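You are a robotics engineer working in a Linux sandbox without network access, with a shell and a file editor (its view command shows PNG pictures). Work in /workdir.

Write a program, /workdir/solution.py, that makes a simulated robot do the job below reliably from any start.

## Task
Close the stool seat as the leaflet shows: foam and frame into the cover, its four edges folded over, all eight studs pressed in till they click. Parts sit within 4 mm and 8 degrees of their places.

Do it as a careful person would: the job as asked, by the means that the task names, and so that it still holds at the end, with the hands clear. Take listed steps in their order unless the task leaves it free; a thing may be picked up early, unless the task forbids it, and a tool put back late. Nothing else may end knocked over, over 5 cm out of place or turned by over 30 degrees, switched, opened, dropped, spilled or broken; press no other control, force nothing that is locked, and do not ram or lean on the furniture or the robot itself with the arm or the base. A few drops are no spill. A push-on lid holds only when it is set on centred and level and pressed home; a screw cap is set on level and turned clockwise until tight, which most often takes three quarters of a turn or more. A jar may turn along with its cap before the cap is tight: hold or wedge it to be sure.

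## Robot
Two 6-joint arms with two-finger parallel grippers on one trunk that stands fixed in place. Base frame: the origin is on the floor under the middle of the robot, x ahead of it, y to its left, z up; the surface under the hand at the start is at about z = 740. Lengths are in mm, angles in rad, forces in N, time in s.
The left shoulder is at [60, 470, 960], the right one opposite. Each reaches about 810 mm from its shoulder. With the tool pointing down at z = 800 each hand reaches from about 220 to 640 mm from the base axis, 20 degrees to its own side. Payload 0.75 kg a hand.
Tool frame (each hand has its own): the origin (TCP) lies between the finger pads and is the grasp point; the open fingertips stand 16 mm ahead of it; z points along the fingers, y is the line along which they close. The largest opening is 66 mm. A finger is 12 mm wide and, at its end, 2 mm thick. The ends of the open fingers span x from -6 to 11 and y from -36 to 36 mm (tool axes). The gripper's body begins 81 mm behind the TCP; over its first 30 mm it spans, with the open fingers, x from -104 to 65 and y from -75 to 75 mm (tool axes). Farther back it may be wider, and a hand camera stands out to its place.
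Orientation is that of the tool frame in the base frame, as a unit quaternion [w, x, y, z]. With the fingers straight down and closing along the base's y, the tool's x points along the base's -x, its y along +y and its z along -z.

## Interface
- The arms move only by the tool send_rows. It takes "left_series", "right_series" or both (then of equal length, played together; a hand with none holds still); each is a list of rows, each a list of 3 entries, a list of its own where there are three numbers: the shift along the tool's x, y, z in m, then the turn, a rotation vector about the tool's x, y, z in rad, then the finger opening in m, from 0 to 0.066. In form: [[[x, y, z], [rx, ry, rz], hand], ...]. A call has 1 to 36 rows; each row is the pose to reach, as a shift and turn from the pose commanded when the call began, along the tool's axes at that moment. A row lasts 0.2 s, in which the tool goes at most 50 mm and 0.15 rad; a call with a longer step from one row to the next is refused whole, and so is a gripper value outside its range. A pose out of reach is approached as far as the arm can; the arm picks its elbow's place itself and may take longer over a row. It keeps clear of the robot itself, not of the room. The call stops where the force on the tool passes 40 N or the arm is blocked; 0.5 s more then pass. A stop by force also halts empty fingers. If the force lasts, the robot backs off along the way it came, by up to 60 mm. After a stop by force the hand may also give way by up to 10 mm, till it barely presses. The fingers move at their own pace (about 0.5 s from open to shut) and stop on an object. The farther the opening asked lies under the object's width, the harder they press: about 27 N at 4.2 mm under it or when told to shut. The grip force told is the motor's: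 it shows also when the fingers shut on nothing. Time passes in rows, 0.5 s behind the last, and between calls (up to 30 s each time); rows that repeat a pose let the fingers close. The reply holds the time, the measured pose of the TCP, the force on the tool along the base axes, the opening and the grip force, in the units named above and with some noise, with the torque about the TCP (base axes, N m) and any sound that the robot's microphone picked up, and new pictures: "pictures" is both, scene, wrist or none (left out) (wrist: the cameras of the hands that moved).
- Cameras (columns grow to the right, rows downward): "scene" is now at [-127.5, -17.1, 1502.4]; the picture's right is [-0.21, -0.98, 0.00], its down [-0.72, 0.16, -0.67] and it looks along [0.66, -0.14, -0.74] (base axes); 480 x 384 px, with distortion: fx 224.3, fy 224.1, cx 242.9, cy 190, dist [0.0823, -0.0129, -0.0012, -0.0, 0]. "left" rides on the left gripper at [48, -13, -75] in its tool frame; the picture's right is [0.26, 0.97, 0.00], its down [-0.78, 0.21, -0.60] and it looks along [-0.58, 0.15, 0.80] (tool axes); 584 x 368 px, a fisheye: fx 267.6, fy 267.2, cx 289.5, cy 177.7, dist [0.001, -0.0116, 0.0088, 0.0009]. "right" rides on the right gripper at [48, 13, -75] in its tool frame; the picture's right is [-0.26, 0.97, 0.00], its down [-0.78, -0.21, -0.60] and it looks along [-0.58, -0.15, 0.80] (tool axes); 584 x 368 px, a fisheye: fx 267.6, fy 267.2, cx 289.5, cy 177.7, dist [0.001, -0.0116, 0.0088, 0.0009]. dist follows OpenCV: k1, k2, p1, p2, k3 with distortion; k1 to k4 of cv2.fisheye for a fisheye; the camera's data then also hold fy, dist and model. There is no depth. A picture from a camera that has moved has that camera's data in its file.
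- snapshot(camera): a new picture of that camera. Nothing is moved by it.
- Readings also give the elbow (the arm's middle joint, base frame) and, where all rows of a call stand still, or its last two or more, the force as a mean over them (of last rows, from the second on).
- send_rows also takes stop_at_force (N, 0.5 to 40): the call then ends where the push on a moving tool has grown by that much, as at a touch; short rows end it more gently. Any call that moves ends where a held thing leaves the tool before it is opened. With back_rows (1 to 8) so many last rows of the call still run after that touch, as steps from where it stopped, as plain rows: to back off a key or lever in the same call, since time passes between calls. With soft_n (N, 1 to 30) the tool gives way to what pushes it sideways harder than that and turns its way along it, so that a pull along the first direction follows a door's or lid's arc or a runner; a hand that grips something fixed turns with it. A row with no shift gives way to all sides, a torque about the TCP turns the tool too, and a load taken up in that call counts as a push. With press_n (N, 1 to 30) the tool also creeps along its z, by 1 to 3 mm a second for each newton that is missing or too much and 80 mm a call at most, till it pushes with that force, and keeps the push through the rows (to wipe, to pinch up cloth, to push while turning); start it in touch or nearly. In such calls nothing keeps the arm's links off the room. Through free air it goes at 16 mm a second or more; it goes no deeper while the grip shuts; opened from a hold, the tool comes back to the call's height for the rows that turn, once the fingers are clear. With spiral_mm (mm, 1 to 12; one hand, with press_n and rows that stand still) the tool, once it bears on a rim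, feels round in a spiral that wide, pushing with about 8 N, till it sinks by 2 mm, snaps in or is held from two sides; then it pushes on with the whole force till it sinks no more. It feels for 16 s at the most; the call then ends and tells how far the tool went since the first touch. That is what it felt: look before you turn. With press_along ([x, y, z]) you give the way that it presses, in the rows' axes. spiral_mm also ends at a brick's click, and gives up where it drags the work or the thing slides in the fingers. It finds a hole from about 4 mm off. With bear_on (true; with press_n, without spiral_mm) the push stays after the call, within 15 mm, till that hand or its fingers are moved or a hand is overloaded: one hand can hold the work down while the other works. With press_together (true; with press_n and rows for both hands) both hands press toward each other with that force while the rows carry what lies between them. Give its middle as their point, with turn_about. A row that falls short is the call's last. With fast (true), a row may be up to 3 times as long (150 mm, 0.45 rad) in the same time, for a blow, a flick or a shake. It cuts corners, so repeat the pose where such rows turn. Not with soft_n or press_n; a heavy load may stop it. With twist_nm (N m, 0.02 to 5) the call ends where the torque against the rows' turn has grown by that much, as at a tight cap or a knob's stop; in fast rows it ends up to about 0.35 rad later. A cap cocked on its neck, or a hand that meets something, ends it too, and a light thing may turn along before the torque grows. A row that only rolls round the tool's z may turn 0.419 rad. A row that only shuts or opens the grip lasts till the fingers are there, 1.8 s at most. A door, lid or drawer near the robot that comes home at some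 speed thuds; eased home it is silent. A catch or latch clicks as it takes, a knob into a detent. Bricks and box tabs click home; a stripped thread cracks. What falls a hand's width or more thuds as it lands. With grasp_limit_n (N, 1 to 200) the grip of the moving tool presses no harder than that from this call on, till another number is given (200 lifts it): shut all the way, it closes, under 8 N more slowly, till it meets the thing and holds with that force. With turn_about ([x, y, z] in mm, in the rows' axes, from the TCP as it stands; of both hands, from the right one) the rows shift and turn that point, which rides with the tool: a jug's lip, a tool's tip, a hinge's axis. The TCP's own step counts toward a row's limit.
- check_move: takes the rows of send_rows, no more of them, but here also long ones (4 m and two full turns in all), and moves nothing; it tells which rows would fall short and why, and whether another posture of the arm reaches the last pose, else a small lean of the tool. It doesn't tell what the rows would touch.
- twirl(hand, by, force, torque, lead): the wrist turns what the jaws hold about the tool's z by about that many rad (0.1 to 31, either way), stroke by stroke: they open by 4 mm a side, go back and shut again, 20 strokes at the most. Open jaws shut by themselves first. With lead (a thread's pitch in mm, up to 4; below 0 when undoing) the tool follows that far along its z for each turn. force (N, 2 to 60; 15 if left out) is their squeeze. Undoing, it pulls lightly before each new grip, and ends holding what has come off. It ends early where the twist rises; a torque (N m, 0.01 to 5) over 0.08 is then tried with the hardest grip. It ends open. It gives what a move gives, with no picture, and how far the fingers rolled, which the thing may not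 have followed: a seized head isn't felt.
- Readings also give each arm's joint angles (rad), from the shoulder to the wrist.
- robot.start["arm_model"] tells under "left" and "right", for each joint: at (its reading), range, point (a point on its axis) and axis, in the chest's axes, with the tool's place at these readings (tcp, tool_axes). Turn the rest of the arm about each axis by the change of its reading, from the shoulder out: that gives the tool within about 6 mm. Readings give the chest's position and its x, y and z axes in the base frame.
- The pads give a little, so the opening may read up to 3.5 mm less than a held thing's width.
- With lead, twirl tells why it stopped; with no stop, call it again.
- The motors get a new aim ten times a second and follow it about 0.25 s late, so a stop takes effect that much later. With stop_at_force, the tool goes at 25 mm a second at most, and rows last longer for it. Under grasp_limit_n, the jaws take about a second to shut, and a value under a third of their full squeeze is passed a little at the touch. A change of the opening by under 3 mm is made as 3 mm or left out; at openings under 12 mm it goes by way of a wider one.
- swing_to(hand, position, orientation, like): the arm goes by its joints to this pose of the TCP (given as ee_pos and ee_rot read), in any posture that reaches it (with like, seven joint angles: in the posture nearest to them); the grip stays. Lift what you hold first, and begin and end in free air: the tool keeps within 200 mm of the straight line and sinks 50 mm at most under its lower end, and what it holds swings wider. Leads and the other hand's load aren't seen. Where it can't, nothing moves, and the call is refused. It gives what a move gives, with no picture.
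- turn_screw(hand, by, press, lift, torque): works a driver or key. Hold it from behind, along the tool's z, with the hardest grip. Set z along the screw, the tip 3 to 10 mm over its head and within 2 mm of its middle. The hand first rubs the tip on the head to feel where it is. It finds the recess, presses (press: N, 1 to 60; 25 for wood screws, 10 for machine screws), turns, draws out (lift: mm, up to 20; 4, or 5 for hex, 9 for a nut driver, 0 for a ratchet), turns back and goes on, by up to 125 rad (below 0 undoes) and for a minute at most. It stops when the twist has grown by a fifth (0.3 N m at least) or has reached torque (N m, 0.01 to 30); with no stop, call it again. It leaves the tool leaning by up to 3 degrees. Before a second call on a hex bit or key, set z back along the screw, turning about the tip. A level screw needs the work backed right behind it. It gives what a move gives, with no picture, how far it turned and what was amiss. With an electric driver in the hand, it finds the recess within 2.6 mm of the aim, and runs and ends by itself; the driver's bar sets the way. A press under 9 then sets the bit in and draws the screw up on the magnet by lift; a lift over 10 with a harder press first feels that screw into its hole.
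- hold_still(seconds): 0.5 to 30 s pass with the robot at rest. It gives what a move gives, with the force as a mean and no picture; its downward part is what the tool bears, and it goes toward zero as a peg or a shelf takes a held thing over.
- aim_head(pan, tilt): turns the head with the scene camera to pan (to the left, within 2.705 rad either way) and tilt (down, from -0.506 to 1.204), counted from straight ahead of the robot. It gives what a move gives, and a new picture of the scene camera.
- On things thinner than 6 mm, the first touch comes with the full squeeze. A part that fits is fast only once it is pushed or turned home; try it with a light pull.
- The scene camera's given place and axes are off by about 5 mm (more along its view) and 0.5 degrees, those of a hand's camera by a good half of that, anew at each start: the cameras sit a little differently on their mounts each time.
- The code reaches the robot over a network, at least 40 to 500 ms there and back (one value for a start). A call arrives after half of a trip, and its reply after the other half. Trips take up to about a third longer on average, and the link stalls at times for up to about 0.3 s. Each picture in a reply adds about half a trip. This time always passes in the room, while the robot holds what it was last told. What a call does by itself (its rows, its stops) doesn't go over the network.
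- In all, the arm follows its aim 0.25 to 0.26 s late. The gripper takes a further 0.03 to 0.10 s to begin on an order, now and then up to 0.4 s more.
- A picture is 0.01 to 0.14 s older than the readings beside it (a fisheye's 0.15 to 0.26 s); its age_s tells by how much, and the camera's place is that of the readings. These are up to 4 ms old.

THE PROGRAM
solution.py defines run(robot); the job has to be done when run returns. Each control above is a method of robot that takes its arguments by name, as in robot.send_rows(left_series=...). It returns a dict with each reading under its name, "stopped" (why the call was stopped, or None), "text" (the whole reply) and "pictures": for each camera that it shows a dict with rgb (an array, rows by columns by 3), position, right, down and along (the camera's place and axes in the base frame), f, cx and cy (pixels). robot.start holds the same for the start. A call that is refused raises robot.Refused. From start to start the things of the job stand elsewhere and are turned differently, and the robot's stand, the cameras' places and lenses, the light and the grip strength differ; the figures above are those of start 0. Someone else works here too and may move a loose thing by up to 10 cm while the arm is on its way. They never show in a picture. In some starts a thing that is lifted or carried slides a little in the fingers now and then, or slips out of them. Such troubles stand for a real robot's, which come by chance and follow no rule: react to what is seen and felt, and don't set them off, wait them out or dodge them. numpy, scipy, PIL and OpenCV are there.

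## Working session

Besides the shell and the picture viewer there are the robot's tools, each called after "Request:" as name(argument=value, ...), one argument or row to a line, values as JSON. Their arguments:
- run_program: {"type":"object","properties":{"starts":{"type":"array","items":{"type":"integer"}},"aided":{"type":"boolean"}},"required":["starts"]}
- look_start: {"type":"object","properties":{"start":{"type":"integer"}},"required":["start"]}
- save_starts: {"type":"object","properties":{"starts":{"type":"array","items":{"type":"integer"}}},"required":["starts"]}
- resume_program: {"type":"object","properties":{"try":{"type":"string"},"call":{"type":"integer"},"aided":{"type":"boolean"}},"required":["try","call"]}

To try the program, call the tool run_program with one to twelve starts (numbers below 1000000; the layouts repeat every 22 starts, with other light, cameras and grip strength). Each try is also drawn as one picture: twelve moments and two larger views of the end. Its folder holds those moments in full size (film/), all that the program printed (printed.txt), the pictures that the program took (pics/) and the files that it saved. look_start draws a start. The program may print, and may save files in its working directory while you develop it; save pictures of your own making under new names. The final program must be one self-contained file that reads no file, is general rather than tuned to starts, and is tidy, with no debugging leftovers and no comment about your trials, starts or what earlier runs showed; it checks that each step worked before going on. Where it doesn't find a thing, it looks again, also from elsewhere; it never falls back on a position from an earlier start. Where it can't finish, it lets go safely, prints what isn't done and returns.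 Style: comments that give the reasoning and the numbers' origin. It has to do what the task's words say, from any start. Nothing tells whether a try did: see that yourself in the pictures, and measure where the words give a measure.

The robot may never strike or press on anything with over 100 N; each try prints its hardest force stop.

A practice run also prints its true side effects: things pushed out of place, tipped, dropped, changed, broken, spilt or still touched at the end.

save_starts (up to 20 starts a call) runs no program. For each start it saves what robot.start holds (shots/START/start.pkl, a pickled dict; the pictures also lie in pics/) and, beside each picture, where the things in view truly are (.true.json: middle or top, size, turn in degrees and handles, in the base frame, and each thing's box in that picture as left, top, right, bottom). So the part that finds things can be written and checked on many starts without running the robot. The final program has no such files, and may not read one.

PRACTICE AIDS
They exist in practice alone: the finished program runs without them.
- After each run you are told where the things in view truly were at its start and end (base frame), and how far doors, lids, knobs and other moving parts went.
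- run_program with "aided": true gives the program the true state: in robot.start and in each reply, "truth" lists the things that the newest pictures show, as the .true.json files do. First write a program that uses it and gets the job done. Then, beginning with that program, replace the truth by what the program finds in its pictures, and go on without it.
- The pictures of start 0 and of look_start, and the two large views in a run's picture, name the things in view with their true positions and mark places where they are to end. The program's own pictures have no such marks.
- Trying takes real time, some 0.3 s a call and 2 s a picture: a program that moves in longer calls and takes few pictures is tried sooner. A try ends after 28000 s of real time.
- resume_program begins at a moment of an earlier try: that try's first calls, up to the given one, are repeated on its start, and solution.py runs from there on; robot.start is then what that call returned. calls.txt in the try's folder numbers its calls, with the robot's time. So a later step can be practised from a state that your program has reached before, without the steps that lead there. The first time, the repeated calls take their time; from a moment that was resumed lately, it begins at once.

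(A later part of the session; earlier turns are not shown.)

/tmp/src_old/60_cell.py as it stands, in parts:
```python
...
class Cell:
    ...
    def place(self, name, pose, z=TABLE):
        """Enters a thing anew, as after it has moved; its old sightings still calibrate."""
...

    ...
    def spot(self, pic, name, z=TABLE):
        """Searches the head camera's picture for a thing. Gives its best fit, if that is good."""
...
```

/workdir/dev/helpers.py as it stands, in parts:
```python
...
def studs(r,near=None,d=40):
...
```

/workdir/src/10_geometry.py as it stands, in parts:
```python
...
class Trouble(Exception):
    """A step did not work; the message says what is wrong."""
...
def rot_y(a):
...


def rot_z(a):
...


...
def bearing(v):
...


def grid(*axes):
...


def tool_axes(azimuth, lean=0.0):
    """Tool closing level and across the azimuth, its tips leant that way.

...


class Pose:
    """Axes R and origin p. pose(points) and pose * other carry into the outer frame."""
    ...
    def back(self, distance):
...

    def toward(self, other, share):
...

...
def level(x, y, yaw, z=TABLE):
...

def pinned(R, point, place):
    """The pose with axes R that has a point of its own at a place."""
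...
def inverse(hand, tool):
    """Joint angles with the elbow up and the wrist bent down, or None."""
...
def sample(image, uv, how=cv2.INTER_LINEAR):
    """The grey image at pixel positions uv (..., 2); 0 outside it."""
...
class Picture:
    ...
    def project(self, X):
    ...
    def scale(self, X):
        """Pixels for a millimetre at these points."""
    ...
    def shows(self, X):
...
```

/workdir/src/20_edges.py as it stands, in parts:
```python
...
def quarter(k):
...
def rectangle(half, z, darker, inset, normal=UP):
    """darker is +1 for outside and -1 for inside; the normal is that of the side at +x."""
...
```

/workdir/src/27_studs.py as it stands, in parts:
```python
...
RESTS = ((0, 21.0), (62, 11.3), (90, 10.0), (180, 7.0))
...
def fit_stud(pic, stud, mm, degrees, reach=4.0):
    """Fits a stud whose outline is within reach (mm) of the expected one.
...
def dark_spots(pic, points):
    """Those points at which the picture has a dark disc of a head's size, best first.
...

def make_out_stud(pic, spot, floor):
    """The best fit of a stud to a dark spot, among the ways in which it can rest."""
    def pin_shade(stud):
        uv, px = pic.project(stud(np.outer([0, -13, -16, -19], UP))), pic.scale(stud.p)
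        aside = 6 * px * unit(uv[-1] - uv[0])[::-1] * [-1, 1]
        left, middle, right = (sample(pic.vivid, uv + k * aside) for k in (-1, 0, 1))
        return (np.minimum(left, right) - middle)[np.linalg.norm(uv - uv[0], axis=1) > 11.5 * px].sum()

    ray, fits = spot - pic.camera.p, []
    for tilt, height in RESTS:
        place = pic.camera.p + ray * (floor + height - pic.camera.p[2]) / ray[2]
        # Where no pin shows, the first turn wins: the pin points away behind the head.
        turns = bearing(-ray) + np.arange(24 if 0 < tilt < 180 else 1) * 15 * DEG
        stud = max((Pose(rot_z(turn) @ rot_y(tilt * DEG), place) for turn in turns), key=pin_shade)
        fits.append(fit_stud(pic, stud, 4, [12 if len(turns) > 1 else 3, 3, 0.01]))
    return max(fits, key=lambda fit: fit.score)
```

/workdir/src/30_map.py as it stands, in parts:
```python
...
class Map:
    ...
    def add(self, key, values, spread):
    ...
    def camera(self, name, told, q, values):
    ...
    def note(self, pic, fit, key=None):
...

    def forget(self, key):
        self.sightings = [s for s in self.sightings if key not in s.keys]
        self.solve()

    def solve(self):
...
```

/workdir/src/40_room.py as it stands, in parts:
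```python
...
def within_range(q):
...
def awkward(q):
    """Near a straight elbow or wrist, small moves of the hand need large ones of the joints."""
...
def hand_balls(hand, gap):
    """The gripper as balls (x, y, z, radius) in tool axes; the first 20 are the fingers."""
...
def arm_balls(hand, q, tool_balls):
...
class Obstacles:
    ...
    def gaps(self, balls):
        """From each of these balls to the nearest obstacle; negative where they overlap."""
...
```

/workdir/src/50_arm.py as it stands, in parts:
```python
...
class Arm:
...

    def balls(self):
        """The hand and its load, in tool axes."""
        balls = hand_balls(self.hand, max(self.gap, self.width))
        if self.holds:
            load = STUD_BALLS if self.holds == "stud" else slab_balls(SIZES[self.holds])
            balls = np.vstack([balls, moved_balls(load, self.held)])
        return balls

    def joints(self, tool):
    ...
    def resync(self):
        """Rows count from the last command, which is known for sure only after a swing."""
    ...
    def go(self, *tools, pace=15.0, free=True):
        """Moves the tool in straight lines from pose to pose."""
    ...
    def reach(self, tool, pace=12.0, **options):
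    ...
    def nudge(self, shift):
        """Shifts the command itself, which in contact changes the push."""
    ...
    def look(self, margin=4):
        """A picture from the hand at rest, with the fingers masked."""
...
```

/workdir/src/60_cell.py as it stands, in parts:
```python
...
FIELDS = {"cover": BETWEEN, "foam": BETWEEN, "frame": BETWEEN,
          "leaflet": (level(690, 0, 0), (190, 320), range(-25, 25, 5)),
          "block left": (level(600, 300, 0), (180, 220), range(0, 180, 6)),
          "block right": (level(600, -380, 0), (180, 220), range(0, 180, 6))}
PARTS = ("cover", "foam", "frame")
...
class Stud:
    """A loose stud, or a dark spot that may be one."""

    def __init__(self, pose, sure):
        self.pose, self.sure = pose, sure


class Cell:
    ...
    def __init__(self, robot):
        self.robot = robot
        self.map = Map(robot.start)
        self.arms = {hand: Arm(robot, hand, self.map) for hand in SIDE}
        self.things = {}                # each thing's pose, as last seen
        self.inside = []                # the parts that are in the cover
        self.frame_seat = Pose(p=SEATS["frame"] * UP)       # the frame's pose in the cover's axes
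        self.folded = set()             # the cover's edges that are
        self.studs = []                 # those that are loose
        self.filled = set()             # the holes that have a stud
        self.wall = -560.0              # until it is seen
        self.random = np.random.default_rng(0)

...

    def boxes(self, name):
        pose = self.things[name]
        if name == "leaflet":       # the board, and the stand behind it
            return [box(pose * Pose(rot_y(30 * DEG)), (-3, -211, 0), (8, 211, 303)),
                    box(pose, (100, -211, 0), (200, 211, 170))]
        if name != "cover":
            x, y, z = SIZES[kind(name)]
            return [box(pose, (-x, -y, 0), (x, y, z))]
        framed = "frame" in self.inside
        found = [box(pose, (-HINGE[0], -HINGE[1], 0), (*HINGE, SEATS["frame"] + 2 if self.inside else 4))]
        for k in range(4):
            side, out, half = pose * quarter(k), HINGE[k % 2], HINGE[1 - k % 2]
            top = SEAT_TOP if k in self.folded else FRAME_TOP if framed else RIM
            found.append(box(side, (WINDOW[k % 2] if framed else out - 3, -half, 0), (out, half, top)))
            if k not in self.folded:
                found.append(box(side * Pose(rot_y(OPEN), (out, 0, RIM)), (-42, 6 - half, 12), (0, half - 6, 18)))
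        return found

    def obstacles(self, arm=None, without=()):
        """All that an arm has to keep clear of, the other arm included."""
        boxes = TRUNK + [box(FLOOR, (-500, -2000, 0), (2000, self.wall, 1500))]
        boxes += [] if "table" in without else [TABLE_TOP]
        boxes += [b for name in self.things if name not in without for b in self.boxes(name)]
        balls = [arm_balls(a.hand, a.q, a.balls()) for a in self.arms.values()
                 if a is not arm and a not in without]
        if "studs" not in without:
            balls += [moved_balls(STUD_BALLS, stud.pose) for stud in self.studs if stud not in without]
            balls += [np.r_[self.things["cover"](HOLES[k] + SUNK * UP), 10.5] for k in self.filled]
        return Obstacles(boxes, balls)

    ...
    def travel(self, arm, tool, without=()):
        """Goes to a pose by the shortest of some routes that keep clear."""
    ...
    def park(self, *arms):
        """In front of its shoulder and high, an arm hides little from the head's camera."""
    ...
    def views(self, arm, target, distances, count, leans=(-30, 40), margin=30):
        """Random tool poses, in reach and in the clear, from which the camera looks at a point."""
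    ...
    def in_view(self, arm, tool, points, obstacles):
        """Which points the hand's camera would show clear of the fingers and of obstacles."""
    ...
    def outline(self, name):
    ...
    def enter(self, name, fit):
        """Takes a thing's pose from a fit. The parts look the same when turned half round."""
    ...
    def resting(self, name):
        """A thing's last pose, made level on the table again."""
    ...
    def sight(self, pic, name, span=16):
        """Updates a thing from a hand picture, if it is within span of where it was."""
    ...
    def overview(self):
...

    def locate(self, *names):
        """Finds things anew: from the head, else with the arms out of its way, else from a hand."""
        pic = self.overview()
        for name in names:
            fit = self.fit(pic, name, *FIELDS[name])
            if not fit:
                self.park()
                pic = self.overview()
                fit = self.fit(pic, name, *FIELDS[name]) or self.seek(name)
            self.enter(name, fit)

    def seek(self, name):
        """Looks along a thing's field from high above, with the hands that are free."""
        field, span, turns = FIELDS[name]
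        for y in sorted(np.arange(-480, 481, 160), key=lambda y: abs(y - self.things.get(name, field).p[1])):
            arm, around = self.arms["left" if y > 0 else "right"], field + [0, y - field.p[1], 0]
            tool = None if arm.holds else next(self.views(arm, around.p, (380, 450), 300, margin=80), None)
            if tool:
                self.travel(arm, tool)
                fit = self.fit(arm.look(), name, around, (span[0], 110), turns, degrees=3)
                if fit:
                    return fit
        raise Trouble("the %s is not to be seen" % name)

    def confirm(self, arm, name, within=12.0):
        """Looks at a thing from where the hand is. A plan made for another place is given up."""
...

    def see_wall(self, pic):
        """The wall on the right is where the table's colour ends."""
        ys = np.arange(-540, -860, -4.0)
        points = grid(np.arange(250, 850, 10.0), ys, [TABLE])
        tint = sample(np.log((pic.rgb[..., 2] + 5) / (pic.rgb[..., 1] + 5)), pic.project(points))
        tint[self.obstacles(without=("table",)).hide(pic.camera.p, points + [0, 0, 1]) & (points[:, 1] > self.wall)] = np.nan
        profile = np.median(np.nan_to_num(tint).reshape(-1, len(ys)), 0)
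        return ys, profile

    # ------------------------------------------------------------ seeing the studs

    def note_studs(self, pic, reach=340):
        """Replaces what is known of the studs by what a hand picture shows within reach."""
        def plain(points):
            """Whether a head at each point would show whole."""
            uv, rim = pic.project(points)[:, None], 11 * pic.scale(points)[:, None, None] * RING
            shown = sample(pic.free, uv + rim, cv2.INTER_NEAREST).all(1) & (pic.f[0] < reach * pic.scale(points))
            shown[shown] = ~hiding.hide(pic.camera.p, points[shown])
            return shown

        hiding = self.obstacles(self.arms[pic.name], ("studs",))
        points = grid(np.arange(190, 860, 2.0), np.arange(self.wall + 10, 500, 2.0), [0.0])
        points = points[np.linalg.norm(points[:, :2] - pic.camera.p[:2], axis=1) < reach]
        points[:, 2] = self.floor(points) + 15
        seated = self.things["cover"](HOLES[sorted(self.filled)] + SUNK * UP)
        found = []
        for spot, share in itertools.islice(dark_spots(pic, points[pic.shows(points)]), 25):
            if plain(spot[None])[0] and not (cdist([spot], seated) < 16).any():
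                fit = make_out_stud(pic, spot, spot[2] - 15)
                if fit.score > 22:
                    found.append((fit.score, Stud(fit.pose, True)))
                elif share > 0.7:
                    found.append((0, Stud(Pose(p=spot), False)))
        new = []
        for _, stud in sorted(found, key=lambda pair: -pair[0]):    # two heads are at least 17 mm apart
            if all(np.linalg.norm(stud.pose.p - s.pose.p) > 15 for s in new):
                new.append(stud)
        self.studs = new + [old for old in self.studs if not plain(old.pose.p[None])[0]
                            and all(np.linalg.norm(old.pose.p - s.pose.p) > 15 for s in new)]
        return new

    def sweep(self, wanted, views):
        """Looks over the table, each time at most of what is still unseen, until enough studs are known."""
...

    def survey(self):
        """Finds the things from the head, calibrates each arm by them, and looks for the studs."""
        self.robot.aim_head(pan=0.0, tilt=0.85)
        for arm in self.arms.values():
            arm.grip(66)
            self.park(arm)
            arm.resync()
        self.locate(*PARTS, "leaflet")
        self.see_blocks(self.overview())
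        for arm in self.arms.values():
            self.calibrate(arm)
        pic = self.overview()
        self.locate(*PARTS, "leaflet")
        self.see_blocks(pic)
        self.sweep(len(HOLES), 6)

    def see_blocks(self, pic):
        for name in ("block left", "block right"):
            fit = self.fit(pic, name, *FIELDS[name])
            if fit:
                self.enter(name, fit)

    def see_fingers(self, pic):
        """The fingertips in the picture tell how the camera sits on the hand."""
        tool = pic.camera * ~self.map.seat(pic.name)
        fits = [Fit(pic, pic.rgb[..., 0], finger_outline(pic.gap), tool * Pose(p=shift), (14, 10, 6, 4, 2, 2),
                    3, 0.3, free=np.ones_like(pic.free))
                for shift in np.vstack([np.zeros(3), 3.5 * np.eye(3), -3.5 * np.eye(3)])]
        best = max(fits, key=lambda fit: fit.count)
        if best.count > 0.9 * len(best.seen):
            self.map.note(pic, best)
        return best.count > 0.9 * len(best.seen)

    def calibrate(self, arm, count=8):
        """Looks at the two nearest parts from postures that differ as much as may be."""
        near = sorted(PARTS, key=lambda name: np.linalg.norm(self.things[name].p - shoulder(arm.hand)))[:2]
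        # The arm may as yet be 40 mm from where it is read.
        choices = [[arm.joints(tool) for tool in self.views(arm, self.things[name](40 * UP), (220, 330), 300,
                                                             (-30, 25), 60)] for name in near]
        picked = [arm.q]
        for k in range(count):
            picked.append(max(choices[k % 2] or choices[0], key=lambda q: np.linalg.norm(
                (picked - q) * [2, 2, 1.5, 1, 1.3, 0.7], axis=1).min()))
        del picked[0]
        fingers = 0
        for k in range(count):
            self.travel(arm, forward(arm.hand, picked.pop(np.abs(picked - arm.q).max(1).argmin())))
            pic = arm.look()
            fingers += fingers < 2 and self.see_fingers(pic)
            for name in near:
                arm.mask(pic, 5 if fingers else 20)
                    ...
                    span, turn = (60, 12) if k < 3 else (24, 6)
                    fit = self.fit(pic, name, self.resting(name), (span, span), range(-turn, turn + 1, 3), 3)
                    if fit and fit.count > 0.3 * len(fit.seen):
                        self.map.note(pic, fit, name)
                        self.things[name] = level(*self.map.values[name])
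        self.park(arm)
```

```bash
cd /workdir; python - <<'EOF'
s=open('src/30_map.py').read()
s=s.replace('''    def forget(self, key):
        self.sightings = [s for s in self.sightings if key not in s.keys]
        self.solve()
''','''    def forget_since(self, count):
        del self.sightings[count:]
        self.solve()
''')
open('src/30_map.py','w').write(s)

s=open('src/50_arm.py').read()
s=s.replace('''    def balls(self):
        """The hand and its load, in tool axes."""
        balls = hand_balls(self.hand, max(self.gap, self.width))
        if self.holds:
''','''    def balls(self, loaded=True):
        """The hand and its load, in tool axes."""
        balls = hand_balls(self.hand, max(self.gap, self.width))
        if self.holds and loaded:
''')
open('src/50_arm.py','w').write(s)

s=open('src/60_cell.py').read()
s=s.replace('''    """A loose stud, or a dark spot that may be one."""

    def __init__(self, pose, sure):
        self.pose, self.sure = pose, sure
''','''    """A loose stud, or a dark spot that may be one."""

    def __init__(self, pose, sure, pin=0):
        self.pose, self.sure = pose, sure
        self.pin = pin          # how many edge points of its pin have been seen from near
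''')
s=s.replace("self.wall = -560.0              # until it is seen","self.wall = -612.0              # its y; the nearest it can be, until it is seen")
s=s.replace('''    def boxes(self, name):
        pose = self.things[name]
''','''    def pose(self, name):
        return next((a.pose * a.held for a in self.arms.values() if a.holds == name), self.things[name])

    def boxes(self, name):
        pose = self.pose(name)
''')
s=s.replace('''        boxes += [b for name in self.things if name not in without for b in self.boxes(name)]
        balls = [arm_balls(a.hand, a.q, a.balls()) for a in self.arms.values()''','''        boxes += [b for name in self.things if name not in without and not (arm and arm.holds == name)
                  for b in self.boxes(name)]
        balls = [arm_balls(a.hand, a.q, a.balls(loaded=False)) for a in self.arms.values()''')
a=s.index("    def locate("); b=s.index("    def seek(")
s=s[:a]+'''    def locate(self, *names):
        """Finds things anew: from the head, else with the arms out of its way, else from a hand."""
        pic = self.overview()
        for name in names:
            fit = self.fit(pic, name, *FIELDS[name])
            if not fit:
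                self.park()
                pic = self.overview()
                fit = self.fit(pic, name, *FIELDS[name]) or self.seek(name)
            self.enter(name, fit)
        return pic

'''+s[b:]
a=s.index("    def see_wall("); b=s.index("    # ------------------------------------------------------------ seeing the studs")
s=s[:a]+'''    def see_room(self, pic):
        """Finds the blocks, and the wall on the right, where the table's purple ends."""
        for name in ("block left", "block right"):
            fit = self.fit(pic, name, *FIELDS[name])
            if fit:
                self.enter(name, fit)
        ys = np.arange(-580, -800, -4.0)
        points = grid(np.arange(250, 850, 10.0), ys, [TABLE])
        tint = sample(np.log((pic.rgb[..., 2] + 5) / (pic.rgb[..., 1] + 5)), pic.project(points))
        fall = -gaussian_filter1d(tint.reshape(-1, len(ys)), 1.5, order=1)
        # The wall shows along the whole table; an arm or a part covers under half of that.
        self.wall = ys[np.median(fall, 0).argmax()] + 6

'''+s[b:]
a=s.index("        for spot, share in itertools.islice"); b=s.index("        new = []")
s=s[:a]+'''        for spot, share in itertools.islice(dark_spots(pic, points[pic.shows(points)]), 25):
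            if not plain(spot[None])[0] or (cdist([spot], seated) < 16).any():
                continue
            fit, pin = make_out_stud(pic, spot, spot[2] - 15), 0
            for old in self.studs:      # what was seen of its pin before holds, if it fits as well
                if old.pin and np.linalg.norm(old.pose.p - fit.pose.p) < 18:
                    again = fit_stud(pic, along_ray(pic, old.pose, fit.pose.p), 4, [3, 3, 0.01])
                    if again.score > fit.score - 3:
                        fit, pin = again, old.pin
            if fit.score > 22:
                pin = max(pin, (fit.good & (fit.part == 1)).sum() * (pic.scale(spot) > 1))
                found.append((fit.score, Stud(fit.pose, True, pin)))
            elif share > 0.7:
                found.append((0, Stud(Pose(p=spot), False)))
'''+s[b:]
a=s.index("    def survey("); b=s.index("    def see_fingers(")
s=s[:a]+'''    def survey(self):
        """Finds the things from the head, calibrates each arm by them, and looks for the studs."""
        self.robot.aim_head(pan=0.0, tilt=0.85)
        for arm in self.arms.values():
            arm.grip(66)
            self.park(arm)
            arm.resync()
        self.see_room(self.locate(*PARTS, "leaflet"))
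        anchors = self.anchor({})
        for arm in self.arms.values():
            for _ in range(3):      # a part that is moved meanwhile spoils the round
                before, count = anchors, len(self.map.sightings)
                self.calibrate(arm, {name: key for name, (key, _) in anchors.items()})
                anchors = self.anchor(anchors, count)
                if all(anchors[name] is before[name] for name in PARTS):
                    break
        self.see_room(self.locate(*PARTS, "leaflet"))
        self.sweep(len(HOLES), 6)

    def anchor(self, anchors, count=None):
        """Gives each part's key in the map, and its pose before the head's camera.

        A part that has moved gets a new key, and the sightings after the first count are dropped."""
        anchors, pic = dict(anchors), self.locate(*PARTS)
        for name in PARTS:
            fit = self.fit(pic, name, self.resting(name), (6, 6), [0])
            if fit is None:
                raise Trouble("the %s does not show well from the head" % name)
            if name not in anchors or np.linalg.norm(fit.relative.p - anchors[name][1].p) > 3:
                if count is not None:
                    self.map.forget_since(count)
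                anchors[name], count = ((name, len(self.map.values)), fit.relative), None
                self.map.note(pic, fit, anchors[name][0])
        return anchors

'''+s[b:]
s=s.replace("def calibrate(self, arm, count=8):","def calibrate(self, arm, keys, count=8):").replace('''                        self.map.note(pic, fit, name)
                        self.things[name] = level(*self.map.values[name])''','''                        self.map.note(pic, fit, keys[name])
                        self.things[name] = level(*self.map.values[keys[name]])''')
s=s.replace('''                    fit = self.fit(pic, name, self.resting(name), (span, span), range(-turn, turn + 1, 3), 3)''','''                    around = level(*self.map.values[keys[name]])
                    fit = self.fit(pic, name, around, (span, span), range(-turn, turn + 1, 3), 3)''')
open('src/60_cell.py','w').write(s)

s=open('src/27_studs.py').read()
s=s.replace('''def make_out_stud(''','''def along_ray(pic, stud, spot):
    """The stud, moved at its height to where the camera sees the spot."""
    ray = spot - pic.camera.p
    return Pose(stud.R, pic.camera.p + ray * (stud.p[2] - pic.camera.p[2]) / ray[2])


def make_out_stud(''')
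a=s.index("    ray, fits = spot"); 
s=s[:a]+'''    fits = []
    for tilt, height in RESTS:
        # Where no pin shows, the first turn wins: the pin points away behind the head.
        turns = bearing(pic.camera.p - spot) + np.arange(24 if 0 < tilt < 180 else 1) * 15 * DEG
        stud = max((along_ray(pic, Pose(rot_z(turn) @ rot_y(tilt * DEG), (floor + height) * UP), spot)
                    for turn in turns), key=pin_shade)
        fits.append(fit_stud(pic, stud, 4, [12 if len(turns) > 1 else 3, 3, 0.01]))
    return max(fits, key=lambda fit: fit.score)


'''
open('src/27_studs.py','w').write(s)
EOF
cat > src/70_parts.py <<'EOF'
# ---------------------------------------------------------------- foam, frame and edges

# The cover's working place: both arms reach all of it, and a finger has room
# between its front edge and the base plate.
HOME = level(388, 0, 90 * DEG)
# For the studs to be pressed, each arm has to reach the far side of the back rail.
NEAR_HOME = level(358, 0, 90 * DEG)
GRIP_GAPS = {"foam": 48, "frame": 66}
# The fingertips' way round a hinge (outward, up): in under the edge, over the top, down onto it.
FOLD = [(57, 0), (47, 1), (41, 9), (33, 20), (24, 28), (13, 32), (-3, 32), (-15, 27), (-22, 20), (-25, 15)]


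def best(options, lack):
    """The rest of the option whose first entry, its cost, is lowest."""
    option = min(options, key=lambda option: option[0], default=[np.inf])
    if option[0] == np.inf:
        raise Trouble(lack)
    return option[1:]


def part_grips(name):
    """Costs and tool poses, in the part's axes, for taking it."""
    if name == "foam":      # by the bridge between its two holes, half way down
        for k, lean in itertools.product((1, 3), range(10, 41, 6)):
            R = tool_axes(0, lean * DEG)
            yield ((lean - 22) / 25) ** 2, quarter(k) * pinned(R, TIP, [0.3 * lean, 0, 21])
    else:                   # by the middle of a rail, with the tips above the cover's wall
        for k, way, lean in itertools.product(range(4), (1, -1), (0, 15, -15)):
            middle = (SIZES["frame"][k % 2] + WINDOW[k % 2]) / 2
            R = tool_axes(way * 90 * DEG, lean * DEG)
            yield abs(lean) / 20 + (k % 2 == 0), quarter(k) * pinned(R, TIP, [middle, 0, 8])


def seat(cover, name, half_turns):
    return cover * Pose(p=SEATS[name] * UP) * quarter(2 * half_turns)


class Upholsterer(Cell):
    """Puts foam and frame into the cover and folds its edges."""

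    # ------------------------------------------------------------ moving the cover

    def room_toward(self, goal):
        """The pose nearest to a goal to which the cover can slide without meeting a thing."""
        cover, wall = self.resting("cover"), rectangle(HINGE, 15, 1, 0).points
        obstacles = self.obstacles(without=("cover", "table", "studs", *self.arms.values()))

        def spare(pose):
            return obstacles.gaps(np.c_[pose(wall), np.zeros(len(wall))]).min()

        for y, x in itertools.product(np.linspace(1, 0, 11), (1, 0.5, 0)):
            pose = Pose(goal.R, cover.p + (goal.p - cover.p) * [x, y, 0])
            if all(spare(cover.toward(pose, s)) > min(25, spare(cover) - 2) for s in (0.5, 1)):
                return pose
        return cover

    def pull_cover(self):
        """Draws the empty cover home, by two fingertips against the inside of one wall after another."""
        for _ in range(4):
            cover, goal = self.resting("cover"), self.room_toward(HOME)
            k = int(np.argmax([(~(cover * quarter(k)))(goal.p)[0] for k in range(4)]))
            side = cover * quarter(k)
            way = (~side)(goal.p)[0]
            if way < 12:
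                return
            end = Pose(goal.R @ quarter(k).R, side(way * OUT))
            options = []
            for arm in (a for a in self.arms.values() if not a.holds):
                obstacles = self.obstacles(arm, ("cover",))
                for lean, roll in itertools.product(range(-15, 36, 10), (0, np.pi)):
                    # The wall is 3 thick, and a fingertip reaches 5 beyond its middle.
                    hook = pinned(tool_axes(0, lean * DEG) @ rot_z(roll), TIP, [HINGE[k % 2] - 8, 0, RIM - 15])
                    tools = [side * (hook + [-20, 0, 70]), side * (hook + [-20, 0, 0]), end * hook]
                    options.append((self.cost(arm, tools, hand_balls(arm.hand, 66), obstacles, 12)
                                    + abs(lean - 20) / 30, arm, hook))
            arm, hook = best(options, "no arm can draw the cover nearer")
            arm.grip(66)
            self.travel(arm, side * (hook + [-20, 0, 70]))
            self.confirm(arm, "cover")
            side = self.things["cover"] * quarter(k)
            arm.go(side * (hook + [-20, 0, 0]), pace=10)
            arm.go(side * hook, end * hook, pace=6, free=False)
            arm.go(end * (hook + [-12, 0, 0]), end * (hook + [-12, 0, 70]), pace=10)
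            self.park(arm)
            self.locate("cover")

    def clamp(self, arm, hook, lift=False):
        """Shuts the fingers on a rail of the frame, from the window and from outside."""
        arm.grip(66)
        self.travel(arm, self.things["cover"] * hook + 45 * UP)
        self.confirm(arm, "cover")
        tool = self.things["cover"] * hook
        arm.reach(tool + 22 * UP, 6)
        # Coming from below, the joints' friction bears the frame up instead of weighing on it.
        arm.go(tool + -5 * UP, pace=3)
        arm.go(tool, pace=2)
        if lift:
            arm.nudge(1.5 * UP)
        if not 46 < arm.grip(0) < 58:
            raise Trouble("the fingers missed the frame's rail")

    def unclamp(self, arm):
        arm.grip(66)
        arm.go(arm.pose + 45 * UP, pace=8, free=False)

    def drag_cover(self, goal, within):
        """Slides the cover by the frame that is in it."""
        for _ in range(3):
            cover, goal = self.resting("cover"), self.room_toward(goal)
            if cover.apart(goal, 200) < within:
                return
            options = []
            for arm in self.arms.values():
                obstacles = self.obstacles(arm, ("cover", self.other(arm)))
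                for k, way, lean in itertools.product((1, 3), (0, np.pi), (0, 15, -15, -30)):
                    hook = pinned(tool_axes(way, lean * DEG), TIP, [0, (2 - k) * (99 if k in self.folded else 96), 55])
                    tools = [cover * hook + 45 * UP, cover * hook, goal * hook]
                    options.append((self.cost(arm, tools, hand_balls(arm.hand, 66), obstacles, 5), arm, hook))
            arm, hook = best(options, "no arm can slide the cover")
            self.park(self.other(arm))
            self.clamp(arm, hook)
            arm.go(goal * ~self.resting("cover") * arm.pose, pace=4, free=False)
            self.things["cover"] = goal
            self.unclamp(arm)
            if not self.sight(arm.look(), "cover", 30):
                self.locate("cover")

    # ------------------------------------------------------------ foam and frame

    def seat_cost(self, arm, name, grip, cover):
        """The cost of laying a part into a cover with this grip, and the half turn that goes with it."""
        obstacles = self.obstacles(arm, ("cover", name, self.other(arm)))
        balls = hand_balls(arm.hand, GRIP_GAPS[name])
        return min((self.cost(arm, [seat(cover, name, k) * grip + z * UP for z in (0, 100)], balls, obstacles), k)
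                   for k in (0, 1))

    def plan_part(self, name, cover):
        part, options = self.things[name], []
        for arm in self.arms.values():
            obstacles, balls = self.obstacles(arm, (name, self.other(arm))), hand_balls(arm.hand, GRIP_GAPS[name])
            for cost, grip in part_grips(name):
                tools = [part * grip, (part * grip).back(70), part * grip + 100 * UP]
                cost += self.cost(arm, tools, balls, obstacles, 10, 3)
                if cost < np.inf:
                    options.append((cost + self.seat_cost(arm, name, grip, cover)[0], arm, grip))
        return best(options, "no grip takes the %s into the cover" % name)

    def take_part(self, name):
        self.locate(name, "cover")
        try:
            arm, grip = self.plan_part(name, self.things["cover"])
        except Trouble:
            if name == "foam":
                self.pull_cover()
            arm, grip = self.plan_part(name, HOME)
        arm.grip(GRIP_GAPS[name])
        self.travel(arm, (self.things[name] * grip).back(70))
        self.confirm(arm, name)
        arm.reach((self.things[name] * grip).back(32))
        self.confirm(arm, name, 6)
        tool = self.things[name] * grip
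        arm.reach(tool.back(22), 6)
        arm.go(tool, pace=6)
        low, high = (10, 32) if name == "foam" else (45, 58)    # the bridge gives, the rail does not
        if not low < arm.grip(0) < high:
            raise Trouble("the fingers missed the %s" % name)
        arm.holds, arm.held = name, ~arm.pose * self.things[name]
        arm.go(tool + 3 * UP, tool + (self.way_out(name) + 3 * UP), pace=5, free=False)
        arm.go(arm.pose + 105 * UP, pace=12)
        return arm

    def way_out(self, name):
        """The shift that frees a part from under the cover's edges, which it would lift."""
        part, cover = self.things[name], self.things["cover"]
        apart = (~cover)(part.p)[:2] / HINGE
        away = cover.R[:, np.abs(apart).argmax()] * np.sign(apart[np.abs(apart).argmax()]) * [1, 1, 0]
        rim = (~cover)(part(rectangle(SIZES[name], 0, 1, 0).points))[:, :2]
        for distance in range(0, 80, 5):        # the open edges stand out by 40 mm
            if (np.abs(rim + (distance * away @ cover.R)[:2]) - HINGE).max(1).min() > 48:
                break
        return distance * away

    def watch(self, watcher, name):
        """Brings the free hand to where it sees most of the cover and of the part over it."""
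        cover = self.things["cover"]
        points = [self.pose(n)(self.outline(n).points[::3] + UP) for n in ("cover", name)]
        hiding = [self.obstacles(watcher, (n,)) for n in ("cover", name)]
        options = [(-np.prod([self.in_view(watcher, tool, *pair).mean() for pair in zip(points, hiding)]), tool)
                   for tool in self.views(watcher, cover(60 * UP), (280, 400), 500, (5, 40), 55)]
        watcher.grip(66)
        self.travel(watcher, *best(options, "no place to watch from"))

    def see_load(self, arm, watcher, span):
        """Sees the cover and the held part in one picture, so that the arms' errors drop out."""
        pic = watcher.look()
        if not self.sight(pic, "cover", span):
            raise Trouble("the cover is not where it was")
        fit = self.fit(pic, arm.holds, self.pose(arm.holds), (span, span), range(-6, 7, 3), 1.5)
        if fit:
            arm.held = ~arm.pose * fit.pose
        return fit

    def put_in(self, name):
        arm = next((a for a in self.arms.values() if a.holds == name), None) or self.take_part(name)
        watcher = self.other(arm)
        if self.seat_cost(arm, name, ~arm.held, self.things["cover"])[0] == np.inf and name == "foam":
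            self.pull_cover()
        cost, half_turns = self.seat_cost(arm, name, ~arm.held, self.things["cover"])
        if cost == np.inf:
            raise Trouble("the cover is out of the %s arm's reach" % arm.hand)

        def over(height):
            """The tool's pose with the part's underside that high in the cover's axes."""
            return seat(self.things["cover"], name, half_turns) * ~arm.held + (height - SEATS[name]) * UP

        self.travel(arm, over(104))
        self.watch(watcher, name)
        if not self.see_load(arm, watcher, 30):
            raise Trouble("the %s does not show in the hand" % name)
        for height in (78, RIM + 8, RIM + 8, RIM + 8):      # over the open edges, then just over the wall
            arm.reach(over(height), 6, point=arm.held.p, lever=170)
            if not self.see_load(arm, watcher, 8) and height > RIM + 8:
                raise Trouble("the %s does not show in the hand" % name)
            if height == RIM + 8 and (over(height) * arm.held).apart(self.pose(name), 120) < 2:
                break
        arm.go(over(SEATS[name] - 2), pace=4, free=False)
        self.see_load(arm, watcher, 8)
        self.check_seated(name, ~self.things["cover"] * self.pose(name))
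        self.park(watcher)
        if name == "foam":
            self.slide_home(arm)
        arm.grip(48 if name == "foam" else 60)
        del self.things[name]
        self.inside.append(name)
        arm.go(arm.pose.back(60), pace=8, free=False)
        self.park(arm)

    def check_seated(self, name, pose):
        """A part that rests on the wall is at least 5 mm high on that side, or 2 degrees aslant."""
        if np.abs(pose.p[:2]).max() > 5 or pose.p[2] > SEATS[name] + 3 or pose.tilt > 3 * DEG:
            raise Trouble("the %s has not gone right into the cover" % name)

    def slide_home(self, arm):
        """The foam takes the cover along to its working place."""
        goal, cover = self.room_toward(HOME), self.resting("cover")
        tool = goal * ~cover * arm.pose + UP
        if cover.apart(goal, 200) > 6 and within_range(inverse(arm.hand, tool)):
            arm.go(tool, pace=5, free=False)
            self.things["cover"] = goal

    # ------------------------------------------------------------ the edges

    def inspect(self, arm):
        """Looks at the whole cover from above, and tells from the picture which edges are folded."""
        points = self.things["cover"](self.outline("cover").points[::3] + UP)
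        hiding = self.obstacles(arm, ("cover", "studs"))
        arm.grip(66)
        self.travel(arm, *best([(awkward(arm.joints(tool)) / 20 - self.in_view(arm, tool, points, hiding).mean(), tool)
                                for tool in self.views(arm, self.things["cover"](60 * UP), (270, 340), 400, (-20, 10))],
                               "no place to look at the cover from"))
        pic = arm.look()
        fit = self.sight(pic, "cover", 30)
        if not fit:
            raise Trouble("the cover is not where it was")
        for k in range(4):
            seen = fit.seen & (fit.part == k)
            if seen.sum() > 10 and fit.good[seen].mean() < 0.4:
                self.folded ^= {k}
                other = self.sight(pic, "cover")
                if not other or other.count <= fit.count:
                    self.folded -= {k}      # half way counts as open
        return pic

    def plan_fold(self, k):
        hinge = self.things["cover"] * quarter(k) * Pose(p=(HINGE[k % 2], 0, RIM))
        options = []
        for arm in self.arms.values():
            obstacles = self.obstacles(arm, ("cover", self.other(arm)))
            # The leans keep the finger's tapering side about upright against the edge.
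            for (lean, roll), aside, along in itertools.product(
                    ((20, 0), (12, 180), (5, 180), (0, 180)), (0, 12, -12, 22, -22, 30, -30), (0, 40, -40)):
                R = rot(aside * DEG * OUT) @ tool_axes(np.pi, lean * DEG) @ rot_z(roll * DEG)
                hooks = [pinned(R, TIP, [out, along, up]) for out, up in [(57, 55), (57, 35)] + FOLD]
                cost = self.cost(arm, [hinge * hooks[i] for i in (0, 2, -1)], hand_balls(arm.hand, 0), obstacles, 6)
                options.append((cost + abs(aside) / 30 + abs(along) / 100 + (20 - lean) / 50, arm, hooks))
        return best(options, "an edge is out of reach")

    def fold(self, k, deeper):
        """Lifts edge k over with the shut fingers and lays it onto the frame."""
        self.drag_cover(HOME, 25)
        arm, hooks = self.plan_fold(k)
        self.park(self.other(arm))
        self.inspect(arm)
        if k in self.folded:
            return
        hinge = self.things["cover"] * quarter(k) * Pose(p=(HINGE[k % 2], 0, RIM))
        tools = [hinge * (hook + [-next(deeper) if i == 4 else 0, 0, 0]) for i, hook in enumerate(hooks)]
        arm.grip(0)
        self.travel(arm, tools[0])
        arm.reach(tools[1], 8)
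        arm.go(tools[2], pace=6)
        arm.go(*tools[3:-2], pace=5, free=False)
        arm.go(*tools[-2:], pace=2, free=False)
        self.folded.add(k)
        arm.go(tools[-1] + 45 * UP, pace=10, free=False)
        self.inspect(arm)
        if k not in self.folded:
            raise Trouble("the edge has not stayed down")


EOF
```

```text
(no output)
```

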